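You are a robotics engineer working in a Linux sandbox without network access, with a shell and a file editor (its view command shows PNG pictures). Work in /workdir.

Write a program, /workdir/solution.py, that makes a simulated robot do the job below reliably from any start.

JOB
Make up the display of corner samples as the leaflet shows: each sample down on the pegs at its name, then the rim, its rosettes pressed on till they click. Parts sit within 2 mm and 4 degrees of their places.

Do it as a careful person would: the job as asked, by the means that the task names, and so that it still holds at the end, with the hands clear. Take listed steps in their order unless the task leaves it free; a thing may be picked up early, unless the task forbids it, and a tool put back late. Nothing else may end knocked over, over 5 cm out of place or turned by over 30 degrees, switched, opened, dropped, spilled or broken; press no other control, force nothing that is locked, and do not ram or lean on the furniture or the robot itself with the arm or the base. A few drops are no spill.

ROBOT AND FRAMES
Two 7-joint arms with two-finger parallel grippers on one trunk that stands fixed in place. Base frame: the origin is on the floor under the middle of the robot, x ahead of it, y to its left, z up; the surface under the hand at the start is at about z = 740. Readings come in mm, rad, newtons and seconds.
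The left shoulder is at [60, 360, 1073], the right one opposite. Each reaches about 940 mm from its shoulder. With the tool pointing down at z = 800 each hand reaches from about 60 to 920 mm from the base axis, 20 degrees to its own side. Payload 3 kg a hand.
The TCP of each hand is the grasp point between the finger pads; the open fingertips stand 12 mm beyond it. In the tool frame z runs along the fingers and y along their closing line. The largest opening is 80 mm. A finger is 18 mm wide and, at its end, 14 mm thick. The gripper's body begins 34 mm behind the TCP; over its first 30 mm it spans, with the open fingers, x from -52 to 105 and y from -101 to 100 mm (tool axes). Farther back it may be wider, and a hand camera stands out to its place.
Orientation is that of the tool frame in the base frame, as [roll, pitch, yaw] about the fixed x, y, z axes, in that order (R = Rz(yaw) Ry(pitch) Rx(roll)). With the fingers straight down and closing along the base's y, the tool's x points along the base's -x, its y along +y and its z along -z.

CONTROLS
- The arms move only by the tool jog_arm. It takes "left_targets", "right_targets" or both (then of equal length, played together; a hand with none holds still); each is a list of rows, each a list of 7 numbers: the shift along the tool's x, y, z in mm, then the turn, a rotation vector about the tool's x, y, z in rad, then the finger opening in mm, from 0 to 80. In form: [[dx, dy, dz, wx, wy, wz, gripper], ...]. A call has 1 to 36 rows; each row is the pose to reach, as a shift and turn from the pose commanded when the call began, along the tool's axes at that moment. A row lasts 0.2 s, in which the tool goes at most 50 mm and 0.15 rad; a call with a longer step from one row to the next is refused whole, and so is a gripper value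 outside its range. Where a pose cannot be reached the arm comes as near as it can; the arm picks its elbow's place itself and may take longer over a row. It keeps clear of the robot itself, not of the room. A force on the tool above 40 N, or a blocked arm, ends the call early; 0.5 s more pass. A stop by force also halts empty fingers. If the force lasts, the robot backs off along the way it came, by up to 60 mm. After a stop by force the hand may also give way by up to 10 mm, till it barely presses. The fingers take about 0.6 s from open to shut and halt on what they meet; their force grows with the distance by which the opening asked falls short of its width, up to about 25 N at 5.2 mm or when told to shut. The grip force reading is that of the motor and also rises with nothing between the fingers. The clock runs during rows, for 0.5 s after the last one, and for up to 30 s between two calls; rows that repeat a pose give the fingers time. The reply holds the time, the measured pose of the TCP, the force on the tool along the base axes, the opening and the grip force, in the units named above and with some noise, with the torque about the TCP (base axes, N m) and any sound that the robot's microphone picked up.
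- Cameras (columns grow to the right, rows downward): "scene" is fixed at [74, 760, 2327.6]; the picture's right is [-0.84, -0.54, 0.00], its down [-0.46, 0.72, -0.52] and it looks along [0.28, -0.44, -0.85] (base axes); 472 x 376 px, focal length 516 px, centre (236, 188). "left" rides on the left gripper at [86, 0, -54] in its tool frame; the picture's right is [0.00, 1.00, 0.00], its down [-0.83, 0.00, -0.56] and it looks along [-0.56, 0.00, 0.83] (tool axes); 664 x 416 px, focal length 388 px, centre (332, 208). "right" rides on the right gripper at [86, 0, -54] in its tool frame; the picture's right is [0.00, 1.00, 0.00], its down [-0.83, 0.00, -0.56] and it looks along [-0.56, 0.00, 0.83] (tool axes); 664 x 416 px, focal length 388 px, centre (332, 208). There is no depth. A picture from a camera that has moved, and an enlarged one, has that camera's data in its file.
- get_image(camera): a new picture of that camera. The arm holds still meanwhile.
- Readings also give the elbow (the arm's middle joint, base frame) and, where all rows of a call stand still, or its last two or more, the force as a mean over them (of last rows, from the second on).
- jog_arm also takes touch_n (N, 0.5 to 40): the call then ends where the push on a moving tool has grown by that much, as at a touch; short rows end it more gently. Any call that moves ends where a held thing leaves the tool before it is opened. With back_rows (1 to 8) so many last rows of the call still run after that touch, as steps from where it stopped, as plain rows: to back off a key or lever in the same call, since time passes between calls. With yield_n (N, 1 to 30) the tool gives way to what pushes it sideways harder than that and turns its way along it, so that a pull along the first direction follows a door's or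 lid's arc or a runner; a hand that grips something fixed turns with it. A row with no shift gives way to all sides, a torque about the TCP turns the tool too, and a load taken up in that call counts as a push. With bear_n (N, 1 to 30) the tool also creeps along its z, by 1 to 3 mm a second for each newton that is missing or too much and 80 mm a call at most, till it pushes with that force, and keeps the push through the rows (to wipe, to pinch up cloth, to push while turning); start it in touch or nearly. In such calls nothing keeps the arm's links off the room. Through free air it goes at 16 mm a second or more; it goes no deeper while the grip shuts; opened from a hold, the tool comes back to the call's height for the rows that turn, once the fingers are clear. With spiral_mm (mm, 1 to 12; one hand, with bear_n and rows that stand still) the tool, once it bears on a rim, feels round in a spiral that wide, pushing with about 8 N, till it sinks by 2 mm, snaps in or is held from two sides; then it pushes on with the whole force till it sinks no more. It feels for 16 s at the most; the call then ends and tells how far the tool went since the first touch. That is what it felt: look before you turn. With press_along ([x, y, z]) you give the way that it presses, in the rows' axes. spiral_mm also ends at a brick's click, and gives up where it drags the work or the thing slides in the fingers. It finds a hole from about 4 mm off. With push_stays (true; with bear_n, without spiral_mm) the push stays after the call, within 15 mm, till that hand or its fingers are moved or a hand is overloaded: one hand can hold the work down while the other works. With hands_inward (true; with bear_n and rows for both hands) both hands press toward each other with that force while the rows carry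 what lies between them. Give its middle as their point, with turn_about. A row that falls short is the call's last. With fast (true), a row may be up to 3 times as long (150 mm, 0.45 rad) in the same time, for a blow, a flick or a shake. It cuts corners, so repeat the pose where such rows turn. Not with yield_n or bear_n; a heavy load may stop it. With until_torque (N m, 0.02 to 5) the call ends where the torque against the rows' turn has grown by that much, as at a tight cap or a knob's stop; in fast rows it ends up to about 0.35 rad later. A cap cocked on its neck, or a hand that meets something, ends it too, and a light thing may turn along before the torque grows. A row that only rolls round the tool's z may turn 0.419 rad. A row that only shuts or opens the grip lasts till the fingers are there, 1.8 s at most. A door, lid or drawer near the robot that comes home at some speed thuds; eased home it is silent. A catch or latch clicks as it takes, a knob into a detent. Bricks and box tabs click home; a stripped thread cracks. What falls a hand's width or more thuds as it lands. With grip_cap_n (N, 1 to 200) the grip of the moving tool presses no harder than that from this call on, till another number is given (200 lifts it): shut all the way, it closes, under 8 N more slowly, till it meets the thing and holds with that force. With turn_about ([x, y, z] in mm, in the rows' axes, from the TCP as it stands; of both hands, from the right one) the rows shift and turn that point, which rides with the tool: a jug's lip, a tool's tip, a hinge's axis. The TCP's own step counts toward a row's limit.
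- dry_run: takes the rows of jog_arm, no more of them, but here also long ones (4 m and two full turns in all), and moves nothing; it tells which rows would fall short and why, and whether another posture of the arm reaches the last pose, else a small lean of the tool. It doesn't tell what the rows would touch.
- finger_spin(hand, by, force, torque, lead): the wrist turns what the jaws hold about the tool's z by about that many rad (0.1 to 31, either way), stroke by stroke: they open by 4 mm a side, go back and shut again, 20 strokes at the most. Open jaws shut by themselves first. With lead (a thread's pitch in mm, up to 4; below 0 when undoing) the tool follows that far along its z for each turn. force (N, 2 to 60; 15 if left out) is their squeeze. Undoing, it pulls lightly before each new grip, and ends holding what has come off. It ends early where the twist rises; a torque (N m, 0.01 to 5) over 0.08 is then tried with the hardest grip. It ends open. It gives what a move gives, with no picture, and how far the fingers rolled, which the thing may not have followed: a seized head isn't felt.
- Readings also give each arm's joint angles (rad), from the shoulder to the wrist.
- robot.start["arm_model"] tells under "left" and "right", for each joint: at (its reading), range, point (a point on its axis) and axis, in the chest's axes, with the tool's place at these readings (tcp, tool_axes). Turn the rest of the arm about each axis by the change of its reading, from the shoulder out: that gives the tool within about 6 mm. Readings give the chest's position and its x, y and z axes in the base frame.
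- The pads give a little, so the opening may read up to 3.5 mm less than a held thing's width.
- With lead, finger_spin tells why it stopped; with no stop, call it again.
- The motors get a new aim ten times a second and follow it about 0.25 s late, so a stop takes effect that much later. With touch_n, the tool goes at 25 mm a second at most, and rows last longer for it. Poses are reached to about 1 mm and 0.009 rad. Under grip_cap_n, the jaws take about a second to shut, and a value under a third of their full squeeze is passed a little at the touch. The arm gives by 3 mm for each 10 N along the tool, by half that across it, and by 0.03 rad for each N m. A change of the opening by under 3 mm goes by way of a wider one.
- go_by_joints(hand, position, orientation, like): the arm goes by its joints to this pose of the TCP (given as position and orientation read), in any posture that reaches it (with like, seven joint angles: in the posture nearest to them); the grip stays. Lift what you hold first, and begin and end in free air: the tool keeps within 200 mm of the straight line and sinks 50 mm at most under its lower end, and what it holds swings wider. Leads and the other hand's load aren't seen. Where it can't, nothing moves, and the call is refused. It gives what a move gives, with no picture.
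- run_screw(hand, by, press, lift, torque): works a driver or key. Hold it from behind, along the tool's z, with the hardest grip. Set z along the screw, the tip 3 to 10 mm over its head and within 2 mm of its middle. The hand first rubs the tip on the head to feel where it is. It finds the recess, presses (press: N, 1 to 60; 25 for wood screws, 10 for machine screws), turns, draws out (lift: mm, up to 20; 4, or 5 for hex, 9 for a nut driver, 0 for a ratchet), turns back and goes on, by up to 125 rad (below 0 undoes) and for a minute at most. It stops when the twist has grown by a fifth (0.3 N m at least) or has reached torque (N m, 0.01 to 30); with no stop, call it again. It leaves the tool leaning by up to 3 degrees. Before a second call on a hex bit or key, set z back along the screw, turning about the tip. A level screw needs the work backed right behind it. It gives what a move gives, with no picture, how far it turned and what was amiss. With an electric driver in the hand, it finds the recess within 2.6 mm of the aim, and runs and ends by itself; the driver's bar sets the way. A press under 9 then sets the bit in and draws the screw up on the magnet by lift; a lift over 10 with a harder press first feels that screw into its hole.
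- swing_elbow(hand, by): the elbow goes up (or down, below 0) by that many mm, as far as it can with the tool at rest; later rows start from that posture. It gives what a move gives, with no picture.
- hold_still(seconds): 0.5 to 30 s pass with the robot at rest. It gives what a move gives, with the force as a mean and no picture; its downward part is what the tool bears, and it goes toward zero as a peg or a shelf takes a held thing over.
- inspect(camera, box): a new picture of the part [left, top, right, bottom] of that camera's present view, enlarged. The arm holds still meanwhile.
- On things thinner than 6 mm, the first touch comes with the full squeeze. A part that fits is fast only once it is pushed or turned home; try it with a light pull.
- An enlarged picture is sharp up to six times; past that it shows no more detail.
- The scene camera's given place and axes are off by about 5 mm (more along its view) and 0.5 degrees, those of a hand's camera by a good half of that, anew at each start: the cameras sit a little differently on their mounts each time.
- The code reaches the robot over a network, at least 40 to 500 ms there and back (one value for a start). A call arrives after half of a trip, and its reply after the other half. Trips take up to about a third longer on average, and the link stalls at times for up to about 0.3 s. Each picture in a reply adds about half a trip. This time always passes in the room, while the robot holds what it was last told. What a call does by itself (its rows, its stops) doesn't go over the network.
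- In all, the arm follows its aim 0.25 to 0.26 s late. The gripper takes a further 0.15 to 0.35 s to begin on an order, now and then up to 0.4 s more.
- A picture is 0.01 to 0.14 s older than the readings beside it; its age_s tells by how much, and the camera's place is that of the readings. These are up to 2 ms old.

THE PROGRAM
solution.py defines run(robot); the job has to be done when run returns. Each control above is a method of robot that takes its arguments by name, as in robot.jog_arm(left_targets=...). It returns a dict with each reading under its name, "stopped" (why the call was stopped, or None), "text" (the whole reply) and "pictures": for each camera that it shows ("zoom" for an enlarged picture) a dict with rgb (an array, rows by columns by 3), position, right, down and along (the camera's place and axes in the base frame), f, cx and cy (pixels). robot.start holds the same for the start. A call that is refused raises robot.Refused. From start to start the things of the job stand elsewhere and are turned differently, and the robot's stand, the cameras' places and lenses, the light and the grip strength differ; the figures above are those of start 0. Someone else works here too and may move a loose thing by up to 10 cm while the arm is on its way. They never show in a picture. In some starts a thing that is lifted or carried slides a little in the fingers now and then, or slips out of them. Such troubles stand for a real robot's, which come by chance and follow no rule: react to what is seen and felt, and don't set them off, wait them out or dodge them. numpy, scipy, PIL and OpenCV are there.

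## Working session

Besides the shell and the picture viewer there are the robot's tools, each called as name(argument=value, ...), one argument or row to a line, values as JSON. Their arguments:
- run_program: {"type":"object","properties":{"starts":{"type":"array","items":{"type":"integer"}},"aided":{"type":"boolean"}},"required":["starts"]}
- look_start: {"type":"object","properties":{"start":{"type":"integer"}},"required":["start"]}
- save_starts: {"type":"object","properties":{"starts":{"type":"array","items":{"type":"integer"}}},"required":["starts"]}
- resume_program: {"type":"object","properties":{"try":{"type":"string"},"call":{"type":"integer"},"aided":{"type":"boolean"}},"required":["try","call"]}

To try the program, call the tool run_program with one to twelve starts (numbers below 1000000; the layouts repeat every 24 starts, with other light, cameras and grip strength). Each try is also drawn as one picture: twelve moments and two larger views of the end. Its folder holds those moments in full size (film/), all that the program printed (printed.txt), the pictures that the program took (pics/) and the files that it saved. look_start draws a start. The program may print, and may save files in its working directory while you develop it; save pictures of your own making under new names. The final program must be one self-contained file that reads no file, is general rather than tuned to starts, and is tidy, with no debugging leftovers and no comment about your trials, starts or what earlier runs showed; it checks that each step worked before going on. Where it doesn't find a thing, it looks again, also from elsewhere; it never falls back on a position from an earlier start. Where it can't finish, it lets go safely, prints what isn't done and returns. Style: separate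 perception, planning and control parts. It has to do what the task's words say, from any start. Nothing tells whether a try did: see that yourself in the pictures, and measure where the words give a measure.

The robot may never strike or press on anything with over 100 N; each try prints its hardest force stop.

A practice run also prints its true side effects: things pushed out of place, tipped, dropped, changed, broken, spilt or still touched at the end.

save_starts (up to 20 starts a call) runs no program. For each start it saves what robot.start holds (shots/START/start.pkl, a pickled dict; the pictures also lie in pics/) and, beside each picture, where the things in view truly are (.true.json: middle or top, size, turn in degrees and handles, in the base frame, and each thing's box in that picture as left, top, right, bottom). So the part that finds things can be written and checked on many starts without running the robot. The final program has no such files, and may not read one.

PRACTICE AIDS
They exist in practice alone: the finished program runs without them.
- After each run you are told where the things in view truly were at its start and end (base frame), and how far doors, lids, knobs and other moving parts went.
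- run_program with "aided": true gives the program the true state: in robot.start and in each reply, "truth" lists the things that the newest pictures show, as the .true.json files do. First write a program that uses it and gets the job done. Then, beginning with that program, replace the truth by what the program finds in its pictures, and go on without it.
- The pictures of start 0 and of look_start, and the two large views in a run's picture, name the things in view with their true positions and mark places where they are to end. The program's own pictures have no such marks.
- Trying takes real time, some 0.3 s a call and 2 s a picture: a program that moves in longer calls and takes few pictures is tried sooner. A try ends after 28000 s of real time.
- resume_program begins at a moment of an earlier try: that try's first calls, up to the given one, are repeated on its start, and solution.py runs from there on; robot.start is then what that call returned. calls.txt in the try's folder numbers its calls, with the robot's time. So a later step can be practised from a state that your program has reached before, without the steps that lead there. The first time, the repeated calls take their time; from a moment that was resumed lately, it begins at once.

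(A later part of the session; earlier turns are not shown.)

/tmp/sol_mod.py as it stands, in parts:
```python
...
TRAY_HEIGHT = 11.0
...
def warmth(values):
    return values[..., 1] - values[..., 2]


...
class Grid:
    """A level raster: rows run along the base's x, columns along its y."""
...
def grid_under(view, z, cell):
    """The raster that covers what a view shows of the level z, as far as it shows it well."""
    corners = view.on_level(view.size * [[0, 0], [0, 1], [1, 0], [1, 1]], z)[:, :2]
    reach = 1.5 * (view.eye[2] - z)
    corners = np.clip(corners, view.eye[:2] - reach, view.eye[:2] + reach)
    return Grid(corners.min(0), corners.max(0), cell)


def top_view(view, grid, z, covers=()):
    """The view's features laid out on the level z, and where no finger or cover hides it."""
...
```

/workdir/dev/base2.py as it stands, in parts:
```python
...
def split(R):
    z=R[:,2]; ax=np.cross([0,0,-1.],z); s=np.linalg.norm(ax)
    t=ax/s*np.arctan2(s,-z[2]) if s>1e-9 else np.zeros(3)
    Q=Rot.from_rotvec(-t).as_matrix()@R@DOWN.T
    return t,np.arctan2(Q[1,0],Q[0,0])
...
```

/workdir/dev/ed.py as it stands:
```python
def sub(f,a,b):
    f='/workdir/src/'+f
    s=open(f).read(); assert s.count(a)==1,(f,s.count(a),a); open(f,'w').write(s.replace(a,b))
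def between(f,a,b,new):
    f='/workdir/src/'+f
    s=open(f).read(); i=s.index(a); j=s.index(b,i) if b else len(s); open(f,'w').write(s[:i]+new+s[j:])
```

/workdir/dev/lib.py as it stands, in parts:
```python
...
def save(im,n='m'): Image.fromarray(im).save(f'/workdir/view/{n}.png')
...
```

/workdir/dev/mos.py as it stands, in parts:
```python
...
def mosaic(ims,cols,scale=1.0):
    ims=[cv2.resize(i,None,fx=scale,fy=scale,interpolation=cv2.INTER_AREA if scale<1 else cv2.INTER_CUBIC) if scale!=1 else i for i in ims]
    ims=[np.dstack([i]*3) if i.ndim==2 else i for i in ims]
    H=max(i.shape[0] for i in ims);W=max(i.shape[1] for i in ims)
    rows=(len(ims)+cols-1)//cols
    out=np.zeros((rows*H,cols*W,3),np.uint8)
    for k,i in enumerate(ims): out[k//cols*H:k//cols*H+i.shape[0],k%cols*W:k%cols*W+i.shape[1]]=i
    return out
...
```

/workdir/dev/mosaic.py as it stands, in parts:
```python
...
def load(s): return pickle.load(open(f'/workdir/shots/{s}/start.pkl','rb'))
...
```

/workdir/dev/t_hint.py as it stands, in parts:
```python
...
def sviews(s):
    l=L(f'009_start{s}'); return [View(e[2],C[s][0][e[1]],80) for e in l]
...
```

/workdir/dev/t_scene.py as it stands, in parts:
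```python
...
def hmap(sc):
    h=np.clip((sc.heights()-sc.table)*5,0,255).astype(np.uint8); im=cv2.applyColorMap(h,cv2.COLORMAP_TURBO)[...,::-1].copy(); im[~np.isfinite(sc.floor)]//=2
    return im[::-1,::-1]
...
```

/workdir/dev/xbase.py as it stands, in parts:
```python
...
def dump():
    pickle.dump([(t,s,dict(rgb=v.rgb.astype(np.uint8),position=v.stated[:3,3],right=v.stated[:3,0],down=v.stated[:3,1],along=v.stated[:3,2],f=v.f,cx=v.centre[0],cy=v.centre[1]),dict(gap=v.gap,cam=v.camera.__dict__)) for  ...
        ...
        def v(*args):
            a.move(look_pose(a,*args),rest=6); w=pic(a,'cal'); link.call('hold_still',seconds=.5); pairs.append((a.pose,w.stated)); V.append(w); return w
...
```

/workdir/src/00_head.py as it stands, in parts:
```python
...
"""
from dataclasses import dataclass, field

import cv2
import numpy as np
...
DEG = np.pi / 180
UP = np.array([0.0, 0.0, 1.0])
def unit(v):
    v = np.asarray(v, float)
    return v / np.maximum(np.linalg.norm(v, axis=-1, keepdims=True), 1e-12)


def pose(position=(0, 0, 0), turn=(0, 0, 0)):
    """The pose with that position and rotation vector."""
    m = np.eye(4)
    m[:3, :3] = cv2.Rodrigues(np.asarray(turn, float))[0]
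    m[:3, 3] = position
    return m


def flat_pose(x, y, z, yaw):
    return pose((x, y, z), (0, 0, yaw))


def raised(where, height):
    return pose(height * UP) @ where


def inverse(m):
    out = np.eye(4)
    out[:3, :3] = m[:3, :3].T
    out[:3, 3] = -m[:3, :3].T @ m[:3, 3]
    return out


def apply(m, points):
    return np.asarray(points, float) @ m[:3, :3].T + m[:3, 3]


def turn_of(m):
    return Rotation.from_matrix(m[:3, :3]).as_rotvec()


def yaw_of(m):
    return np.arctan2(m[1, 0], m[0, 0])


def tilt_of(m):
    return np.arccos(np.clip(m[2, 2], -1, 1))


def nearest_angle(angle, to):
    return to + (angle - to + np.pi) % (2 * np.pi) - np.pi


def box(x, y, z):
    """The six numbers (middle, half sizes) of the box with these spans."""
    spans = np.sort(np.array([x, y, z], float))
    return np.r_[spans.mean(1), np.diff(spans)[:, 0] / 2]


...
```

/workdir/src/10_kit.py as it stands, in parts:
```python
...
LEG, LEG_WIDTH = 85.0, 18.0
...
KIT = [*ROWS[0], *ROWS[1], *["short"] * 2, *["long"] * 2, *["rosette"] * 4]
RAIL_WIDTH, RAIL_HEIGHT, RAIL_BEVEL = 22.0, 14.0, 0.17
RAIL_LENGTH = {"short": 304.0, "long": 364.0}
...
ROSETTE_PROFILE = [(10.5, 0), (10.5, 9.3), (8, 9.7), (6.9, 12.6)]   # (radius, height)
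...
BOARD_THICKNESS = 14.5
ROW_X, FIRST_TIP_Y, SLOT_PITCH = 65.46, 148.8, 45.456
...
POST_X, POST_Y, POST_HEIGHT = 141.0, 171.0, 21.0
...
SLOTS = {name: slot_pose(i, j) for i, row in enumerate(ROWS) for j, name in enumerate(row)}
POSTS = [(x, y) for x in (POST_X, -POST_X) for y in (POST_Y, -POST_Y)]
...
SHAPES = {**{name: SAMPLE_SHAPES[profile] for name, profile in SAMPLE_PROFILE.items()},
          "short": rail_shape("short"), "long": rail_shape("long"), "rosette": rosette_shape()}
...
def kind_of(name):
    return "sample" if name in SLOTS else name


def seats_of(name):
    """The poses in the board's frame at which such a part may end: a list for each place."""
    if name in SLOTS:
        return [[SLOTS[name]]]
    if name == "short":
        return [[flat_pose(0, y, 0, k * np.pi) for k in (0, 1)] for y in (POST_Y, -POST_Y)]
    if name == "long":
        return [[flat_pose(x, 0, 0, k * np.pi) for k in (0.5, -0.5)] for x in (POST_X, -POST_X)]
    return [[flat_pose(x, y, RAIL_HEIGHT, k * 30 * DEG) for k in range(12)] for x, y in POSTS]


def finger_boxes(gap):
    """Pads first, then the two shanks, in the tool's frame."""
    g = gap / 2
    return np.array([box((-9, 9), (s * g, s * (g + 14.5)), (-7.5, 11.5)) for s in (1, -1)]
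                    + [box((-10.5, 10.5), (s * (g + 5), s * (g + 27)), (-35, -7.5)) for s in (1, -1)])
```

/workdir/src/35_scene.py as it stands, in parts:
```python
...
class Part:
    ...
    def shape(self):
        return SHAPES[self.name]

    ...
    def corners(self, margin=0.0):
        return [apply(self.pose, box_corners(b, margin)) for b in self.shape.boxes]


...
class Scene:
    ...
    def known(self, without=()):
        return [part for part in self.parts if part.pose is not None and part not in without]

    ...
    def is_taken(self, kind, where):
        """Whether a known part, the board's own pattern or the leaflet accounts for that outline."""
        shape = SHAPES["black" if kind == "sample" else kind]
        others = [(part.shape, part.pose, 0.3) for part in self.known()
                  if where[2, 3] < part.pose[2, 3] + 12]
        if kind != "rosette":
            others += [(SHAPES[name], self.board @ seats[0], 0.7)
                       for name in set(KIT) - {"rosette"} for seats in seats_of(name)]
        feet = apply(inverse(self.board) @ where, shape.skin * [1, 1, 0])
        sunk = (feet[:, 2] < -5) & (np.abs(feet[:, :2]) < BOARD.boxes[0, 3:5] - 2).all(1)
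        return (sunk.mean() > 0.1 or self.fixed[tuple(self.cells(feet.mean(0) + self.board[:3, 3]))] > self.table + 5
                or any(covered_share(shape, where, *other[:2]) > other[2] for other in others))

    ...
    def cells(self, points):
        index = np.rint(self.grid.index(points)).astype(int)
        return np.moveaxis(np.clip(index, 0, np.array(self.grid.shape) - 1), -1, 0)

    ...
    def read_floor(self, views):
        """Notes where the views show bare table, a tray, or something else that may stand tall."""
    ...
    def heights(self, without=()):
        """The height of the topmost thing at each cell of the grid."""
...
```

```bash
cd /workdir; cat > src/40_reach.py <<'E'
# ======================================================================================
# Planning: what a hand can reach, and what it would touch
# ======================================================================================

SIDES = ("left", "right")
SIDE_SIGN = {"left": 1, "right": -1}            # which way along y each arm stands
DOWN = np.diag([-1.0, 1.0, -1.0, 1.0])          # the tool with its fingers straight down
WRIST_BACK, WRIST_ASIDE, WRIST_REACH = 207.0, 88.0, 719.0
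TWIST_RANGE = (-109 * DEG, 199 * DEG)
MID_TWIST = np.mean(TWIST_RANGE)


def tool_pose(position, yaw, lean=(0, 0, 0)):
    """The tool pointing down, turned by yaw and then leant by a level rotation vector."""
    return pose(position, lean) @ pose(turn=yaw * UP) @ DOWN


def tool_yaw(tools):
    return np.arctan2(-tools[..., 1, 0] - tools[..., 0, 1], tools[..., 1, 1] - tools[..., 0, 0])


def tool_lean(tool):
    axis = np.cross(-UP, tool[:3, 2])
    return unit(axis) * np.arctan2(np.linalg.norm(axis), -tool[2, 2])


@dataclass
class Reach:
    """One arm's range. Its twist is the tool's yaw, counted inward from the arm's heading."""
    side: str
    shoulder: np.ndarray

    def from_shoulder(self, tools):
        return tools[..., :3, 3] - WRIST_BACK * tools[..., :3, 2] - self.shoulder

    def heading(self, tools):
        wrist = self.from_shoulder(tools)
        return np.arctan2(wrist[..., 1], wrist[..., 0])

    def twist(self, tools, near=MID_TWIST):
        return nearest_angle(SIDE_SIGN[self.side] * (self.heading(tools) - tool_yaw(tools)), near)

    def spare(self, tools):
        """How far inside the arm's range each pose lies; a degree of twist counts as 2 mm."""
        wrist = self.from_shoulder(tools)
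        along = (wrist * tools[..., :3, 2]).sum(-1)
        aside = np.sqrt((wrist ** 2).sum(-1) - along ** 2) - WRIST_ASIDE
        twist = self.twist(tools)
        own_half = SIDE_SIGN[self.side] * tools[..., 1, 3] + 0.6 * tools[..., 0, 3] - 130
        return np.min([WRIST_REACH - np.hypot(along, aside), aside - 150, own_half,
                       2 * (twist - TWIST_RANGE[0]) / DEG, 2 * (TWIST_RANGE[1] - twist) / DEG], axis=0)

    def strain(self, tools):
        """A cost that grows toward the edge of the range, and is infinite beyond it."""
        spare = self.spare(tools)
        return np.where(spare < 8, np.inf, (np.maximum(50 - spare, 0) / 25) ** 2)

    def path(self, start, goal, step, turn_step, twist=MID_TWIST):
        """Poses on the straight way to the goal, turning the way that the wrist's range allows."""
        ends = [np.r_[tool[:3, 3], self.heading(tool) - SIDE_SIGN[self.side] * self.twist(tool, near),
                      tool_lean(tool)] for tool, near in ((start, twist), (goal, MID_TWIST))]
        change = ends[1] - ends[0]
        turn = abs(change[3]) + np.linalg.norm(change[4:])
        count = int(max(np.linalg.norm(change[:3]) / step, turn / turn_step)) + 1
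        return [tool_pose(v[:3], v[3], v[4:]) for v in np.linspace(*ends, count + 1)[1:]]


def surface_points(boxes, spacing):
    points = []
    for b in boxes:
        axes = [np.linspace(-1, 1, int(2 * half / spacing) + 2) for half in b[3:]]
        cube = np.stack(np.meshgrid(*axes), -1).reshape(-1, 3)
        points.append(b[:3] + b[3:] * cube[np.abs(cube).max(1) == 1])
    return np.vstack(points)


# The gripper's body with its camera, and the wrist, in the tool's frame.
HAND = np.vstack([
    surface_points([box((-32, 32), (-94, 94), (-44, -34)), box((-32, 32), (-102, 102), (-100, -44)),
                    box((-52, -32), (-60, 60), (-100, -48)), box((32, 106), (-20, 20), (-95, -48))], 15),
    surface_points([box((-65, 65), (-65, 65), (-300, -100))], 40)])


@cache
def finger_points(gap):
    boxes = finger_boxes(gap)
    return np.vstack([surface_points(boxes[:2], 3.7), surface_points(boxes[2:], 6)])


class Room:
    """The scene's heights, for asking whether something fits."""

    def __init__(self, scene, without=()):
        self.scene, self.heights, self.widened = scene, scene.heights(without), {}

    def overlap(self, where, points, slack):
        """By how much these points must rise to be clear of all that is within slack of them."""
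        if slack not in self.widened:
            outline = cv2.MORPH_ELLIPSE if slack < 8 else cv2.MORPH_RECT
            self.widened[slack] = cv2.dilate(self.heights,
                                             cv2.getStructuringElement(outline, (2 * slack + 1,) * 2))
        points = apply(where, points)
        return (self.widened[slack][tuple(self.scene.cells(points))] - points[:, 2]).max()

    def hand_fits(self, tool, gap, slack):
        return (self.overlap(tool, finger_points(gap), slack) < -0.5
                and self.overlap(tool, HAND, slack + 1) < -1)


E
cat > src/45_plan.py <<'E'
# ======================================================================================
# Planning: grips, moves and routes
# ======================================================================================

@dataclass(frozen=True)
class Grip:
    width: float
    most_rise: float      # how much higher than usual the fingers may take it


GRIPS = {"sample": Grip(LEG_WIDTH, 4.0), "short": Grip(RAIL_WIDTH, 5.0), "long": Grip(RAIL_WIDTH, 5.0),
         "rosette": Grip(2 * ROSETTE_PROFILE[0][0], 1.5)}
LEANS = np.array([0, 10, -10, 20, -20, 30, -30, 38, -38]) * DEG      # about the closing line
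SIDE_ROLL = 12 * DEG
TIP_CLEARANCE, TIP_BEYOND, FINGER_HALF = 2.7, 11.5, 9.0
# The room that the open fingers leave round the part, the room round them, and what that costs.
PICK_ROOMS = ((8, 4, 0), (6, 2, 1.5), (3, 1, 5))


@dataclass(eq=False)
class Hold:
    """A way to hold a part."""
    spot: np.ndarray      # a frame under the gripped spot, in the part's frame; y is the closing line
    tool: np.ndarray      # the tool in the part's frame
    cost: float
    exact: bool           # whether the part's place in the hand is known well enough to seat it


def grip_spots(name):
    """Where a part can be gripped: (frame, cost, whether it may be seated so)."""
    if name == "rosette":
        return [(np.eye(4), 0, True)]
    if name in SLOTS:
        # Near a leg's end, with the corner toward the camera, the fingers fit between neighbours.
        return [(flat_pose(*((along, 9) if leg == 0 else (9, along)), 0, (leg + back) * np.pi / 2),
                 0.3 * back + (70 - along) / 20, along == 70 and not back)
                for leg in (0, 1) for along in (70, 55, 40) for back in (0, 2)]
    # Beside a seated rail there is room for a finger only between the samples' ends.
    between = FIRST_TIP_Y - LEG * np.sqrt(0.5) - SLOT_PITCH * np.arange(0.5, 5)
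    seating = [0, ROW_X] if name == "short" else abs(between)
    others = [0, 45, 90, 120, RAIL_LENGTH[name] / 2 - 32]
    return [(pose((along, 0, 0)), (along / 70) ** 2, exact) for exact, spots in ((True, seating), (False, others))
            for along in sorted({sign * spot for spot in spots for sign in (1, -1)})]


@cache
def holds_of(name):
    holds = []
    for spot, cost, exact in grip_spots(name):
        for lean in LEANS:
            height = TIP_CLEARANCE + TIP_BEYOND * np.cos(lean) + FINGER_HALF * abs(np.sin(lean))
            tool = spot @ tool_pose(height * UP, 0, (0, lean, 0))
            if apply(tool, HAND)[:, 2].min() > 2 * SHAPES[name].boxes[0, 5] + 4:
                holds.append(Hold(spot, tool, cost + (lean / (15 * DEG)) ** 2, exact))
    return holds


@dataclass(eq=False)
class Pick:
    side: str
    hold: Hold
    stance: np.ndarray    # the part's pose, of those that are alike the one that the hold refers to
    tool: np.ndarray
    opening: float
    cost: float
    square: bool          # whether the fingers meet the part just as the hold has it


@dataclass(eq=False)
class Ending:
    """A way to bring a part to its place."""
    side: str
    hold: Hold
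    target: np.ndarray    # the part's pose when it is let go
    place: int
    cost: float


@dataclass(eq=False)
class Move:
    part: Part
    pick: Pick
    target: np.ndarray
    place: int = None     # None where the part is only set aside


def release_poses(name):
    """Poses about its seat at which a part may be let go, with their costs.

    A long rail may be let go once it is on the posts, where the hand can't follow it down.
    """
    poses = [(np.eye(4), 0)]
    if name == "long":
        poses += [(pose(rise * UP) @ pose(10 * UP, (roll * DEG, 0, 0)) @ pose(-10 * UP), 1 + abs(roll) / 3)
                  for rise, roll in ((4, 0), (4, 4), (4, -4), (8, 0), (8, 4), (8, -4), (8, 8), (8, -8))]
    return poses


class Planner:
    def __init__(self, scene, reaches):
        self.scene, self.reaches = scene, reaches
        self.failed = []      # poses of the tool at which a grip went wrong

    # ---- taking a part up

    def pick_at(self, name, hold, stance, roll, room):
        """The tool's pose, opening and cost for this hold, rolled about the part. None if blocked."""
        grip = GRIPS[kind_of(name)]
        pivot = hold.spot @ pose(7 * UP)
        tool = stance @ pivot @ pose(turn=(roll, 0, 0)) @ inverse(pivot) @ hold.tool
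        doubt = 6 * sum(np.linalg.norm(other[:3, 3] - tool[:3, 3]) < 12
                        and np.linalg.norm(turn_of(inverse(other) @ tool)) < 0.4 for other in self.failed)
        for play, slack, cost in PICK_ROOMS:
            opening = round(grip.width + 2 * play + 10 * abs(np.sin(roll)))
            rise = max(room.overlap(tool, finger_points(opening), slack) + 1.2, 0)
            if rise <= grip.most_rise and room.hand_fits(raised(tool, rise), opening, slack):
                return raised(tool, rise), opening, cost + rise + doubt, rise < 1 and roll == 0
        return None

    def picks(self, part, room, holds, rolled):
        """The free ways to take the part with these holds; rolled: also with the hand rolled."""
        for hold in holds:
            stances = part.pose @ likenesses(part.name)
            strains = {side: reach.strain(stances @ hold.tool) for side, reach in self.reaches.items()}
            for k, stance in enumerate(stances):
                if min(strain[k] for strain in strains.values()) == np.inf and not rolled:
                    continue
                slant = np.arcsin((stance @ hold.spot)[2, 1])
                rolls = {0, -slant / 2, -slant, SIDE_ROLL - slant, -SIDE_ROLL - slant} if rolled else {0}
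                for roll in rolls if part.name != "rosette" else {-slant}:
                    found = self.pick_at(part.name, hold, stance, roll, room)
                    for side, reach in self.reaches.items() if found else ():
                        tool, opening, cost, square = found
                        cost += hold.cost + reach.strain(tool) + (roll / (6 * DEG)) ** 2 / 2
                        if cost < np.inf:
                            yield Pick(side, hold, stance, tool, opening, cost, square)

    # ---- putting it down

    def endings(self, part):
        """For each arm, hold and free place, the best way to seat the part."""
        room, name = Room(self.scene, [part]), part.name
        taken = {other.place for other in self.scene.parts if other.name == name and other is not part}
        releases, release_costs = zip(*release_poses(name))
        gap = round(GRIPS[kind_of(name)].width)
        rooms = ((gap + 8, 3, 0), (gap, 1, 1))
        endings = []
        for place, seat in enumerate(seats_of(name)):
            if place in taken:
                continue
            targets = (self.scene.board @ seat @ likenesses(name)[:, None] @ releases).reshape(-1, 4, 4)
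            for hold in holds_of(name):
                for side, reach in self.reaches.items() if hold.exact else ():
                    tools = targets @ hold.tool
                    costs = hold.cost + reach.strain(tools) + np.resize(release_costs, len(tools))
                    best = None
                    for k in np.argsort(costs):
                        if costs[k] >= (best.cost if best else np.inf):
                            break
                        extra = next((cost for opening, slack, cost in rooms
                                      if room.hand_fits(tools[k], opening, slack)), np.inf)
                        extra += 3 * (room.overlap(tools[k], HAND, 6) > -2)
                        if costs[k] + extra < (best.cost if best else np.inf):
                            best = Ending(side, hold, targets[k], place, costs[k] + extra)
                    endings += [best] if best else []
        return sorted(endings, key=lambda ending: ending.cost)

    def free_poses(self, part, room):
        """Poses on the bare table in front of the board with room round the part, and their costs."""
        scene = self.scene
        room_round = cv2.distanceTransform((room.heights < scene.table + 1).astype(np.uint8), cv2.DIST_L2, 5)
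        x, y = np.mgrid[-400:-170:15, -480:481:15].reshape(2, -1)
        middles = apply(scene.board, np.c_[x, y, np.full(len(x), -BOARD_THICKNESS)])
        outline = surface_points(part.shape.boxes * [1, 1, 0, 1, 1, 0], 20) - part.shape.middle * [1, 1, 0]
        poses, costs = [], []
        for yaw in np.arange(0, 360, 30 if part.name in RAIL_LENGTH else 45) * DEG:
            turn = flat_pose(0, 0, 0, yaw)
            around = room_round[tuple(scene.cells(middles[:, None] + apply(turn, outline)))].min(1)
            for middle, free in zip(middles[around > 18], around[around > 18]):
                poses.append(pose(middle) @ turn @ pose(-part.shape.middle * [1, 1, 0]))
                costs.append(max(36 - free, 0) / 3)
        return np.array(poses).reshape(-1, 4, 4), np.array(costs)

    def parking(self, part, grips, endings, room):
        """Where to set the part aside, so that it can be seated from there.

        grips: (side, tool in the part's frame, cost). Gives the number of the grip to use, and the pose.
        """
        poses, costs = self.free_poses(part, room)
        onward = np.full(len(poses), 30.0)
        for ending in endings[:24]:
            tools = poses[:, None] @ likenesses(part.name)[::2 if part.name == "rosette" else 1] @ ending.hold.tool
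            way = np.linalg.norm(poses[:, :2, 3] - ending.target[:2, 3], axis=1) / 300
            onward = np.minimum(onward, ending.cost + way + self.reaches[ending.side].strain(tools).min(1))
        costs = costs + onward + np.linalg.norm(poses[:, :2, 3] - part.pose[:2, 3], axis=1) / 300
        totals = np.array([cost + costs + self.reaches[side].strain(poses @ tool) for side, tool, cost in grips])
        opening = round(GRIPS[kind_of(part.name)].width + 14)
        for index in np.argsort(totals, axis=None)[:300]:
            i, j = np.unravel_index(index, totals.shape)
            if totals[i, j] < np.inf and room.overlap(poses[j] @ grips[i][1], finger_points(opening), 6) < 2 \
                    and room.overlap(poses[j] @ grips[i][1], HAND, 10) < -3:
                return i, poses[j]
        return None

    # ---- what to do next

    def seating_move(self, part, endings, room):
        if tilt_of(part.pose) > 2 * DEG:
            return None
        best, move = np.inf, None
        picks = self.picks(part, room, list({ending.hold: 0 for ending in endings}), rolled=False)
        for pick in picks:
            for ending in endings:
                way = np.linalg.norm(ending.target[:2, 3] - part.middle[:2]) / 300
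                cost = pick.cost + ending.cost - pick.hold.cost + way
                if (pick.square and pick.hold is ending.hold and pick.side == ending.side and cost < best
                        and cost < endings[0].cost + 12):
                    best, move = cost, Move(part, pick, ending.target, ending.place)
        return move

    def parking_move(self, part, endings, room):
        picks = [pick for pick in self.picks(part, room, holds_of(part.name), rolled=False)
                 if tilt_of(part.pose) < 2 * DEG]
        picks = picks or list(self.picks(part, room, holds_of(part.name), rolled=True))
        picks = [pick for side in SIDES
                 for pick in sorted((p for p in picks if p.side == side), key=lambda p: p.cost)[:10]]
        found = picks and self.parking(part, [(p.side, p.hold.tool, p.cost) for p in picks], endings, room)
        return Move(part, picks[found[0]], found[1]) if found else None

    def hindrances(self, part, waiting):
        """The fewest loose parts, nearest first, without which this one could be taken."""
        own = apply(part.pose, part.shape.skin)
        apart = {other: cdist(own, apply(other.pose, other.shape.skin)).min()
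                 for other in self.scene.known(waiting) if other.place is None}
        near = sorted((other for other in apart if apart[other] < 60), key=apart.get)
        for group in [[other] for other in near] + [near] * (len(near) > 1):
            room = Room(self.scene, [part, *group])
            holds = [hold for hold in holds_of(part.name) if hold.cost < 5]
            if any(self.picks(part, room, holds, rolled=tilt_of(part.pose) > 2 * DEG)):
                yield from group

    def next_move(self, part, waiting=()):
        """The move that seats the part or, failing that, brings that nearer. None if there is none.

        waiting: the parts that this one is in the way of; it is then only set aside.
        """
        room, endings = Room(self.scene, [part]), self.endings(part)
        move = (not waiting and self.seating_move(part, endings, room)) or self.parking_move(part, endings, room)
        if move:
            return move
        waiting = [*waiting, part]
        moves = (self.next_move(other, waiting) for other in self.hindrances(part, waiting))
        return next(filter(None, moves), None)

    # ---- routes and poses for the empty hand

    def route(self, side, start, goal, opening, load=None):
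        """Poses to pass on a free way to the goal. load: the part held and its pose in the tool's frame."""
        reach, scene = self.reaches[side], self.scene
        room = Room(scene, [load[0]] if load else [])
        points = np.vstack([HAND, surface_points(finger_boxes(opening), 8)]
                           + ([apply(load[1], surface_points(load[0].shape.boxes, 10))] if load else []))

        def in_the_open(tool):
            x, y, _ = apply(inverse(scene.board), tool[:3, 3])
            return pose(scene.board[:3, :3] @ [min(x, -130) - x, np.clip(y, -250, 250) - y, 0]) @ tool

        best, way = np.inf, None
        for height in scene.table + np.array([85, 130, 200]):
            first, last = (raised(tool, max(height - tool[2, 3], 0)) for tool in (start, goal))
            for via in ([], [in_the_open(first)], [in_the_open(last)], [in_the_open(first), in_the_open(last)]):
                stops = [first, *via, last]
                path = [tool for a, b in zip(stops, stops[1:]) for tool in reach.path(a, b, 20, 0.08)]
                cost = len(path) + 3 * len(via) + (height - scene.table) / 10
                cost += np.maximum(-reach.spare(np.array(path)), 0).sum()
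                for tool in path:
                    if cost < best and room.overlap(tool, points, 20) > -15:
                        cost += 10 if room.overlap(tool, points, 1) < -5 else np.inf
                if cost < best:
                    best, way = cost, stops + [goal]
        return way

    def lookout(self, side, mount, point, distance, yaw, pitch):
        """A free pose, as near as may be to the one asked, from which the camera looks at the point."""
        room, choices = Room(self.scene), []
        for turn in np.arange(-180, 180, 30):
            for tilt in (30, 15, 0, -15, -30):
                for farther in (1, 1.25, 1.6):
                    tool = look_pose(mount, point, distance * farther, yaw + turn * DEG, tilt * DEG)
                    cost = (abs(turn) / 30 + abs(tilt - pitch / DEG) / 12 + 5 * (farther - 1)
                            + self.reaches[side].strain(tool))
                    choices.append((cost, tool))
        for cost, tool in sorted(choices, key=lambda choice: choice[0]):
            if (cost < np.inf and room.overlap(tool, HAND, 20) < -20
                    and room.overlap(tool, finger_points(80), 20) < -20):
                return tool
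        return None

    def press_pose(self, point):
        """The arm and the pose with which the shut fingertips rest on that point."""
        room, choices = Room(self.scene), []
        for yaw in np.arange(0, 360, 30) * DEG:
            for lean in LEANS[:5]:
                height = TIP_BEYOND * np.cos(lean) + FINGER_HALF * abs(np.sin(lean))
                tool = flat_pose(*point, yaw) @ tool_pose(height * UP, 0, (0, lean, 0))
                tool[:2, 3] += point[:2] - apply(tool, (FINGER_HALF * np.sign(tool[2, 0].round(3)) * -1, 0, TIP_BEYOND))[:2]
                choices += [(reach.strain(tool) + (lean / (8 * DEG)) ** 2, side, tool)
                            for side, reach in self.reaches.items()]
        for cost, side, tool in sorted(choices, key=lambda choice: choice[0]):
            if cost < np.inf and room.hand_fits(raised(tool, 1.5), 0, 3):
                return side, tool
        return None


def look_pose(mount, point, distance, yaw, pitch):
    """The tool's pose at which its camera has the point in the middle of its picture."""
    tool = flat_pose(0, 0, 0, yaw) @ pose(turn=(0, pitch, 0)) @ DOWN
    tool[:3, 3] = point - apply(tool @ mount, (0, 0, distance))
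    return tool


E
cd dev; python3 - <<'E'
from ed import *
sub('00_head.py','from dataclasses import dataclass, field\n','from dataclasses import dataclass, field\nfrom functools import cache\n')
between('10_kit.py','def seats_of','def finger_boxes','''def seats_of(name):
    """The poses in the board's frame at which such a part may end."""
    if name in SLOTS:
        return [SLOTS[name]]
    if name == "short":
        return [flat_pose(0, y, 0, 0) for y in (POST_Y, -POST_Y)]
    if name == "long":
        return [flat_pose(x, 0, 0, np.pi / 2) for x in (POST_X, -POST_X)]
    return [flat_pose(x, y, RAIL_HEIGHT, 0) for x, y in POSTS]


@cache
def likenesses(name):
    """The turns about its own z that leave such a part as it was."""
    count = {"sample": 1, "short": 2, "long": 2, "rosette": 24}[kind_of(name)]
    return np.array([flat_pose(0, 0, 0, 2 * np.pi * k / count) for k in range(count)])


''')
sub('35_scene.py','''self.board @ seats[0], 0.7)
                       for name in set(KIT) - {"rosette"} for seats in seats_of(name)]''','''self.board @ seat, 0.7)
                       for name in set(KIT) - {"rosette"} for seat in seats_of(name)]''')
E
cat > t_plan.py <<'E'
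from lib import *
R={s:Reach(s,np.array([60,360*SIDE_SIGN[s],1073.])) for s in SIDES}
for s in map(int,sys.argv[1:]):
    sc=pickle.load(open(f'/tmp/sc{s}.pkl','rb')); pl=Planner(sc,R); o=[]; t0=time.time(); tr=0
    for part in sc.parts:
        if part.pose is None: continue
        for n in range(8):
            m=pl.next_move(part)
            if m is None: o.append(f'{part.name}:NONE'); break
            p=m.pick; T=m.target@p.hold.tool; t1=time.time()
            r=pl.route(p.side,raised(p.tool,40),raised(T,25),22,(m.part,inverse(p.hold.tool))); tr+=time.time()-t1
            lean=np.linalg.norm(tool_lean(p.tool))/DEG
            x=f'{m.part.name[:4]}{p.side[0].upper()}{"P" if m.place is None else m.place} c{p.cost:.0f}'+(f' l{lean:.0f}' if lean>1 else '')+(f' o{p.hold.spot[0,3]:.0f}' if m.part.name in RAIL_LENGTH else '')+(f' z{m.target[2,3]-sc.board[2,3]:.0f}t{tilt_of(m.target)/DEG:.0f}s{R[p.side].spare(T):.0f}' if m.part.name=='long' and m.place is not None else '')+(' NOROUTE' if r is None else f' v{len(r)-3}' if len(r)>3 else '')
            if m.part.name not in SLOTS or p.cost>2.5 or r is None: o.append(x)
            else: o.append(x.split()[0])
            m.part.pose=m.target if m.place is None else flat_pose(*m.target[:2,3],sc.board[2,3]+14*(m.part.name=='rosette'),yaw_of(m.target)); m.part.place=m.place
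            if part.place is not None: break
    print(s,round(time.time()-t0),round(tr),', '.join(o),flush=True)
E
export OMP_NUM_THREADS=1; python3 t_plan.py 0
```

```text
0 7 1 silvLP, goldL0, greeRP, oranRP, blueRP, blacR0, pinkLP, walnRP, redL0, pineRP, whitRP, whitR0, greeR0, walnR0, blueR0, silvL0, oranR0, plumL0, pineR0, pinkR0, shorL0 c2 o0, shorLP c0 o0, shorR1 c1 o-65, longR1 c2 o21 z0t0s223, longR0 c0 o-25 z8t4s30, rosette:NONE, roseLP c0, roseL2 c0, roseRP c1 l10, roseR3 c0, rosette:NONE
```

```bash
cd /workdir/dev; cat > /tmp/d.py <<'E'
import sys; sys.path.insert(0,'/workdir/dev')
from t_scene import *
R={s:Reach(s,np.array([60,360*SIDE_SIGN[s],1073.])) for s in SIDES}
sc=pickle.load(open('/tmp/sc0.pkl','rb')); pl=Planner(sc,R)
for p in sc.parts:
    if p.name!='rosette': p.pose=None
ims=[]
for p in sc.parts[-4:]:
    room=Room(sc,[p]); print(p.pose[:3,3],len(list(pl.picks(p,room,holds_of('rosette'),False))))
    i,j=sc.cells(p.pose[:3,3]); h=np.clip((room.heights[i-60:i+60,j-60:j+60]-sc.table)*8,0,255).astype(np.uint8)
    ims.append(cv2.resize(cv2.applyColorMap(h,cv2.COLORMAP_TURBO)[::-1,::-1,::-1],None,fx=3,fy=3,interpolation=0))
sc=pickle.load(open('/tmp/sc0.pkl','rb'))
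for p in sc.parts[-4:]:
    room=Room(sc,[p]); i,j=sc.cells(p.pose[:3,3]); h=np.clip((room.heights[i-60:i+60,j-60:j+60]-sc.table)*8,0,255).astype(np.uint8)
    ims.append(cv2.resize(cv2.applyColorMap(h,cv2.COLORMAP_TURBO)[::-1,::-1,::-1],None,fx=3,fy=3,interpolation=0))
save(mosaic(ims,4))
E
OMP_NUM_THREADS=1 python3 /tmp/d.py
```

```text
[862.39 192.4  739.78] 1
[805.9  266.84 750.78] 94
[ 865.76 -371.23  750.78] 26
[ 920.66 -330.16  739.78] 0
```

View /workdir/view/m.png

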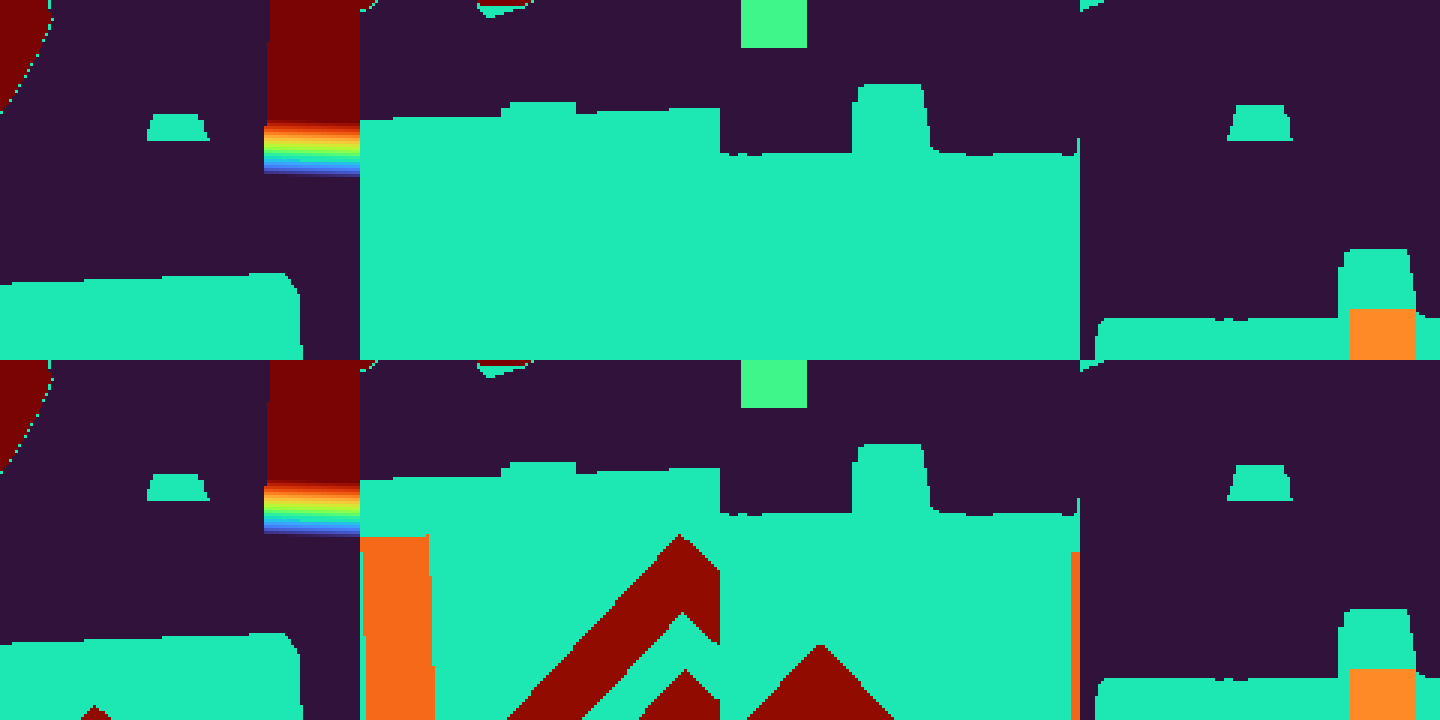

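```bash
cd /workdir/dev; python3 - <<'E'
from ed import *
between('35_scene.py','    def read_floor','    def heights','''    def read_floor(self, views):
        """Notes where the views show bare table, a tray, or something blue that may stand tall.

        A spot is bare if the table shows at it, or behind the point a tray's height above it.
        """
        covers = [corners for part in self.known() for corners in part.corners(0.5)]
        for view in views:
            under = grid_under(view, self.table, 1.0)
            low, high = self.cells(under.low), self.cells(under.low + under.shape)
            window = Grid(self.grid.low + low, self.grid.low + high, 1.0)
            floor = self.floor[low[0]:low[0] + window.shape[0], low[1]:low[1] + window.shape[1]]
            for level in (0, TRAY_HEIGHT - 1):
                values, valid = top_view(view, window, self.table + level, covers)
                values -= self.table_colour
                bare = (abs(warmth(values) + 0.04) < 0.2) & (abs(values[..., 1:].sum(2)) < 0.14)
                blue = cv2.morphologyEx(np.uint8(warmth(values) < -0.3), cv2.MORPH_OPEN, np.ones((15, 15)))
                height = np.where(cv2.medianBlur(np.uint8(bare), 3), 0, np.where(blue, 50, TRAY_HEIGHT))
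                np.minimum(floor, height, out=floor, where=valid, casting="unsafe")

''')
E
cat > /tmp/d2.py <<'E'
import sys; sys.path.insert(0,'/workdir/dev')
from t_scene import *
ims=[]
for s in (0,2,4,5,6,7,16,18,19,20,21,22):
    V=sviews(s); W=[V[i] for i in (0,4,5,6,7,11,12,13)]; sc=pickle.load(open(f'/tmp/sc{s}.pkl','rb')); sc.floor[:]=np.inf
    t0=time.time(); sc.read_floor(W); pickle.dump(sc,open(f'/tmp/sc{s}.pkl','wb'))
    if s in (0,5,7,21): ims.append(hmap(sc))
print(time.time()-t0)
save(mosaic(ims,2,.55))
E
export OMP_NUM_THREADS=1; python3 /tmp/d2.py; (python3 t_plan.py 0 2 4 5 6 7 > /tmp/a.txt 2>&1 & sleep 2; python3 t_plan.py 16 18 19 20 21 22 > /tmp/b.txt 2>&1; wait); cat /tmp/a.txt /tmp/b.txt | sed -E 's/(gold|silv|gree|oran|blue|blac|pink|waln|red|pine|whit|plum)[LR][P0], //g'
```

```text
0.5146822929382324
0 6 1 shorL0 c2 o0, shorLP c0 o0, shorR1 c1 o-65, longR1 c2 o21 z0t0s223, longR0 c0 o-25 z8t4s30, rosette:NONE, roseLP c0, roseL2 c0, roseRP c1 l10, roseR3 c0, rosette:NONE
2 7 1 shorL0 c0 o0, shorLP c5 o120, shorL1 c1 o-65, long:NONE, longR1 c0 o21 z0t0s123, roseLP c0, roseL2 c0, roseRP c1 l10, roseR3 c0, rosette:NONE, roseRP c11 l38, roseL0 c0
4 7 1 whitRP c10 l30, walnR0 c3, shorLP c3 l2 o65, shorL0 c0 o0, shorL1 c1 o-65, longR1 c2 o21 z0t0s174, longR0 c1 l10 o-70 z8t0s27 v1, roseRP c0, roseR3 c0, roseLP c0, roseL2 c0, roseLP c0 l10, roseL0 c0, roseRP c0, roseR1 c0
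5 8 1 redR0 c3 l10, white:NONE, shorL0 c0 o0, shorLP c1 l8 o45, shorR1 c1 o-65, longR1 c0 o21 z0t0s271, longRP c2 l9 o-70, longR0 c1 o-66 z8t4s57, roseLP c1 l10, roseL2 c0, roseLP c0 l10, roseR3 c0, roseRP c6 l30, roseR1 c0, roseRP c0, roseL0 c0 l10
6 7 1 shorL0 c0 o0, shorLP c3 o-90, shorR1 c1 o-65, long:NONE, longR1 c0 o21 z0t0s224, roseLP c0, roseL2 c0, roseLP c0 l10, roseR3 c0, roseRP c6 l30, roseR1 c0, roseRP c7 l30, roseL0 c0 l10
7 8 1 redR0 c3 l10, shorLP c1 o-65, shorL0 c0 o0, shorLP c0 o0, shorR1 c1 o-65, longR1 c0 o21 z0t0s264, longRP c5 o45, longR0 c0 o-25 z0t0s45, roseLP c0 l10, roseL2 c0, roseLP c2 l20, roseR3 c0, roseRP c5 l20, roseR1 c0, rosette:NONE
16 8 1 shorL0 c0 o0, shorLP c0 o0, shorR1 c1 o-65, longR1 c0 o21 z0t0s271, longRP c10 l23 o-66 v1, longR0 c0 o-25 z8t4s46, roseLP c0 l10, roseL2 c0, rosette:NONE, roseRP c3 l20, roseR3 c0, rosette:NONE
18 7 1 redR0 c6 l20, shorLP c0 o45, shorL0 c0 o0, shorLP c0 o0, shorR1 c1 o-65, longR1 c0 o21 z0t0s271, longR0 c0 o-25 z8t4s46 v1, roseLP c0, roseL2 c0, roseLP c1 l10, roseR3 c0, roseRP c4 l20, roseR1 c0, rosette:NONE
19 6 1 shorL0 c0 o0, shorL1 c1 o-65, longR1 c0 o21 z0t0s123, longRP c2 l9 o-70, longL0 c1 l10 o-21 z8t4s29, roseRP c0 l10, roseR3 c0, roseLP c0, roseL2 c0, roseRP c1 l10, roseL0 c0, rosette:NONE
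20 7 1 walnR0 c3, shorL0 c0 o0, shorLP c15 o-45, shorR1 c1 o-65, longR1 c2 o21 z0t0s173, longR0 c1 l10 o-70 z8t4s39 v1, rosette:NONE, roseRP c6 l38, roseR3 c0, roseRP c2 l20, roseL2 c0, roseLP c0, roseL0 c0
21 7 1 shorL0 c0 o0, shorLP c3 l2 o45, shorR1 c1 o-65, longR1 c0 o21 z0t0s176, longRP c3 l8 o-21, longR0 c3 l10 o-116 z8t8s16, roseLP c5 l30, roseL2 c0, roseRP c9 l38, roseR3 c0, roseLP c1 l10, roseR1 c0 l10, roseRP c2 l20, roseL0 c0 l10
22 6 1 shorL0 c0 o0, shorL1 c1 o-65, longRP c6 l20 o-90, longR1 c0 o21 z0t0s124, longR0 c3 o-116 z0t0s14, roseLP c0, roseL2 c0, roseRP c4 l20, roseR3 c0, rosette:NONE
```

View /workdir/view/m.png

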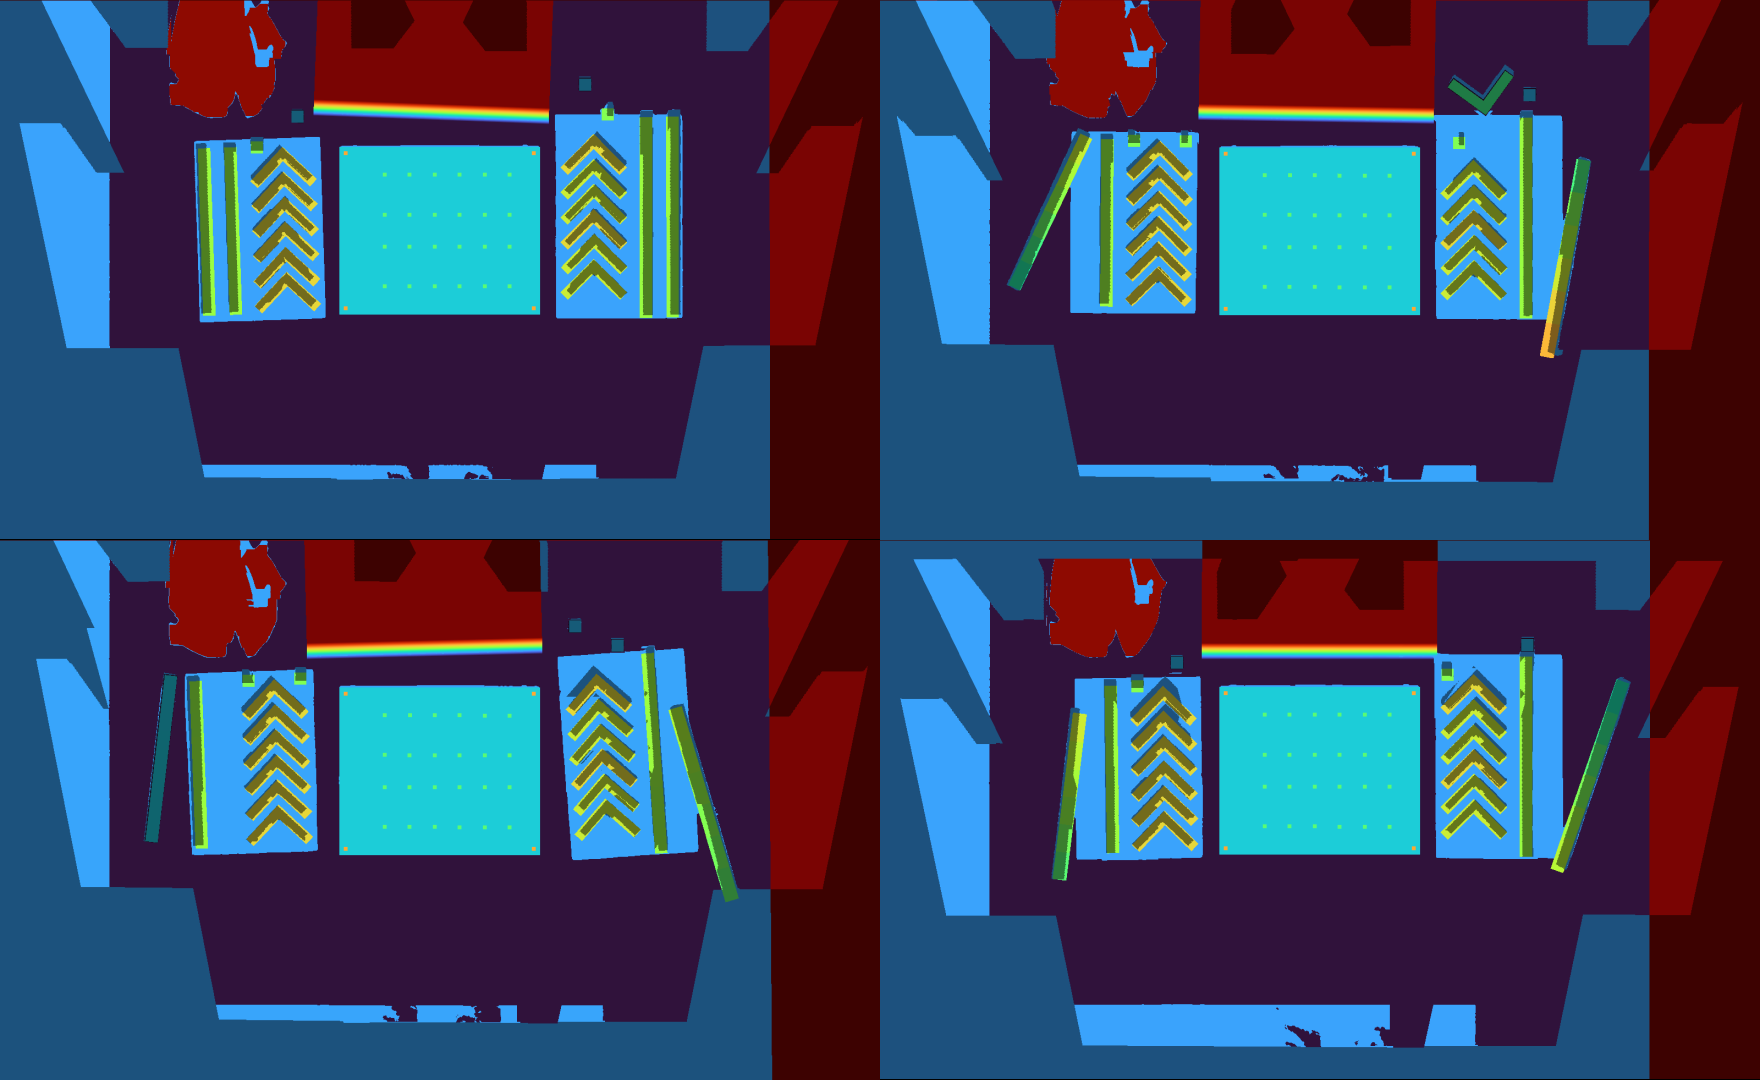

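```bash
cd /workdir/dev; python3 - <<'E'
from ed import *
sub('45_plan.py','rise < 1 and roll == 0','rise < 1 and abs(roll) < 0.01')
sub('45_plan.py','np.mgrid[-400:-170:15','np.mgrid[-350:-170:15')
sub('40_reach.py','np.where(spare < 8, np.inf','np.where(spare < 5, np.inf')
E
cat > /tmp/d.py <<'E'
import sys; sys.path.insert(0,'/workdir/dev')
from t_scene import *
R={s:Reach(s,np.array([60,360*SIDE_SIGN[s],1073.])) for s in SIDES}
for s,k in ((0,16),(0,19),(2,14),(6,14),(5,3),(2,18),(7,19),(16,17),(16,19),(18,19),(19,19),(20,16),(22,18)):
    sc=pickle.load(open(f'/tmp/sc{s}.pkl','rb')); pl=Planner(sc,R); p=sc.parts[k]
    for q in sc.parts[:k]:
        if k>11: q.pose=None
    room=Room(sc,[p]); P=list(pl.picks(p,room,holds_of(p.name),False))
    print(s,p.name,p.middle,round(tilt_of(p.pose)/DEG),len(P),len(list(pl.picks(p,room,holds_of(p.name),True))),len(pl.free_poses(p,room)[0]),end=' | ')
    c=[]
    for h in holds_of(p.name):
        for st in p.pose@likenesses(p.name):
            t=st@h.tool; sp=max(r.spare(t) for r in R.values())
            f=room.overlap(t,finger_points(26),1); hd=room.overlap(t,HAND,2)
            c.append((max(5-sp,f+1.2-1.5,hd+1),sp,f,hd,np.linalg.norm(tool_lean(t))/DEG,tool_yaw(t)/DEG))
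    for x in sorted(c)[:2]: print(np.array(x[1:]).round(1),end=' ')
    print()
E
OMP_NUM_THREADS=1 python3 /tmp/d.py
```

```text
0 rosette [862.39 192.4  745.78] 0 0 0 5184 | [34.5 -2.7 -5.1 20.  -0. ] [ 34.5  -2.7  -5.1  20.  180. ] 
0 rosette [ 920.66 -330.16  745.78] 0 0 0 5184 | [ -16.5    8.3  -12.1   38.  -120. ] [-20.1   5.8  14.8  20.   45. ] 
2 long [ 733.   -476.98  746.9 ] 0 0 0 1312 | [ 34.1   8.3 -12.6  20.   20.5] [ 10.7   8.3 -18.5  10.   20.5] 
6 long [ 724.61 -563.95  746.52] 0 0 0 976 | [  0.6   8.3   0.6  38.  176.5] [  2.2   8.3  -5.6  30.  176.5] 
5 white [ 905.82 -411.42  748.14] 0 0 0 3780 | [-7.9  8.3 -0.4 20.  54. ] [-15.5   8.3  -0.4  20.   54. ] 
2 rosette [886.09 273.02 745.9 ] 0 0 0 5412 | [  1.3   9.3  12.4  20.  -60. ] [ -7.5   8.3  19.4  30.  105. ] 
7 rosette [ 918.08 -412.38  745.98] 0 0 0 5356 | [  -5.3    8.3    2.8   38.  -165. ] [  -3.9    6.5   16.1   30.  -165. ] 
16 rosette [899.08 128.36 746.26] 14 0 0 5400 | [ -10.6   62.1   46.6   23.8 -180. ] [ -28.2   65.    58.    15.8 -180. ] 
16 rosette [ 905.03 -363.93  745.57] 0 0 0 5400 | [-18.5   7.1   5.2  20.   60. ] [-5.9  5.8 22.5 20.  45. ] 
18 rosette [ 916.2  -363.21  745.44] 0 0 0 5184 | [-29.4   7.1  23.4  20.   60. ] [-16.8  34.1  40.7  20.   45. ] 
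19 rosette [861.77 276.61 745.71] 0 0 0 5080 | [ 20.7   5.8   6.5  10.  -30. ] [ 16.5   6.4   6.5  10.  -45. ] 
20 rosette [903.35 227.79 745.44] 0 0 0 5308 | [-18.9   7.1  24.6  20.  -60. ] [-22.6   8.3  26.9  38.  105. ] 
22 rosette [891.56 292.77 746.01] 0 0 0 4760 | [  8.1   5.8  12.4  20.  -45. ] [ 16.2   4.6  12.4  20.  -30. ] 
```

```bash
cd /workdir/dev; cat > /tmp/d.py <<'E'
import sys; sys.path.insert(0,'/workdir/dev')
from t_scene import *
ims=[]
for s in (22,20):
    V=sviews(s); sc=pickle.load(open(f'/tmp/sc{s}.pkl','rb')); b=sc.board[:2,3]
    g=Grid(b+(170,190),b+(400,520),1.0); zs=np.arange(0,110,3); cost=[]
    for z in zs:
        A=[top_view(V[i],g,sc.table+z) for i in (13,12,7)]
        c=np.full(g.shape,np.nan)
        hp=lambda a:a[...,0]-cv2.GaussianBlur(a[...,0],(0,0),6)
        a,va=A[0]; n=0; tot=0
        for bb,vb in A[1:]:
            x,y=hp(a),hp(bb); w=lambda q:cv2.GaussianBlur(q,(0,0),6)
            ncc=w(x*y)/np.sqrt(w(x*x)*w(y*y)+1e-7); ok=cv2.erode(np.uint8(va&vb),np.ones((7,7)))>0
            tot=tot+ncc*ok; n=n+ok
        cost.append(np.where(n>0,tot/np.maximum(n,1),0))
    cost=np.array(cost); h=zs[cost.argmax(0)]*(cost.max(0)>.7)
    im=cv2.applyColorMap(np.uint8(h*2.5),cv2.COLORMAP_TURBO)[::-1,::-1,::-1]
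    print(np.percentile(h[h>5],[25,50,75,90]))
    ims+=[V[13].rgb.astype(np.uint8)[::-1,::-1],V[12].rgb.astype(np.uint8)[::-1,::-1],cv2.resize(im,None,fx=1.8,fy=1.8)]
save(mosaic(ims,3,.9))
E
OMP_NUM_THREADS=1 python3 /tmp/d.py
```

```text
[ 9. 12. 18. 24.]
[ 9. 12. 21. 33.]
```

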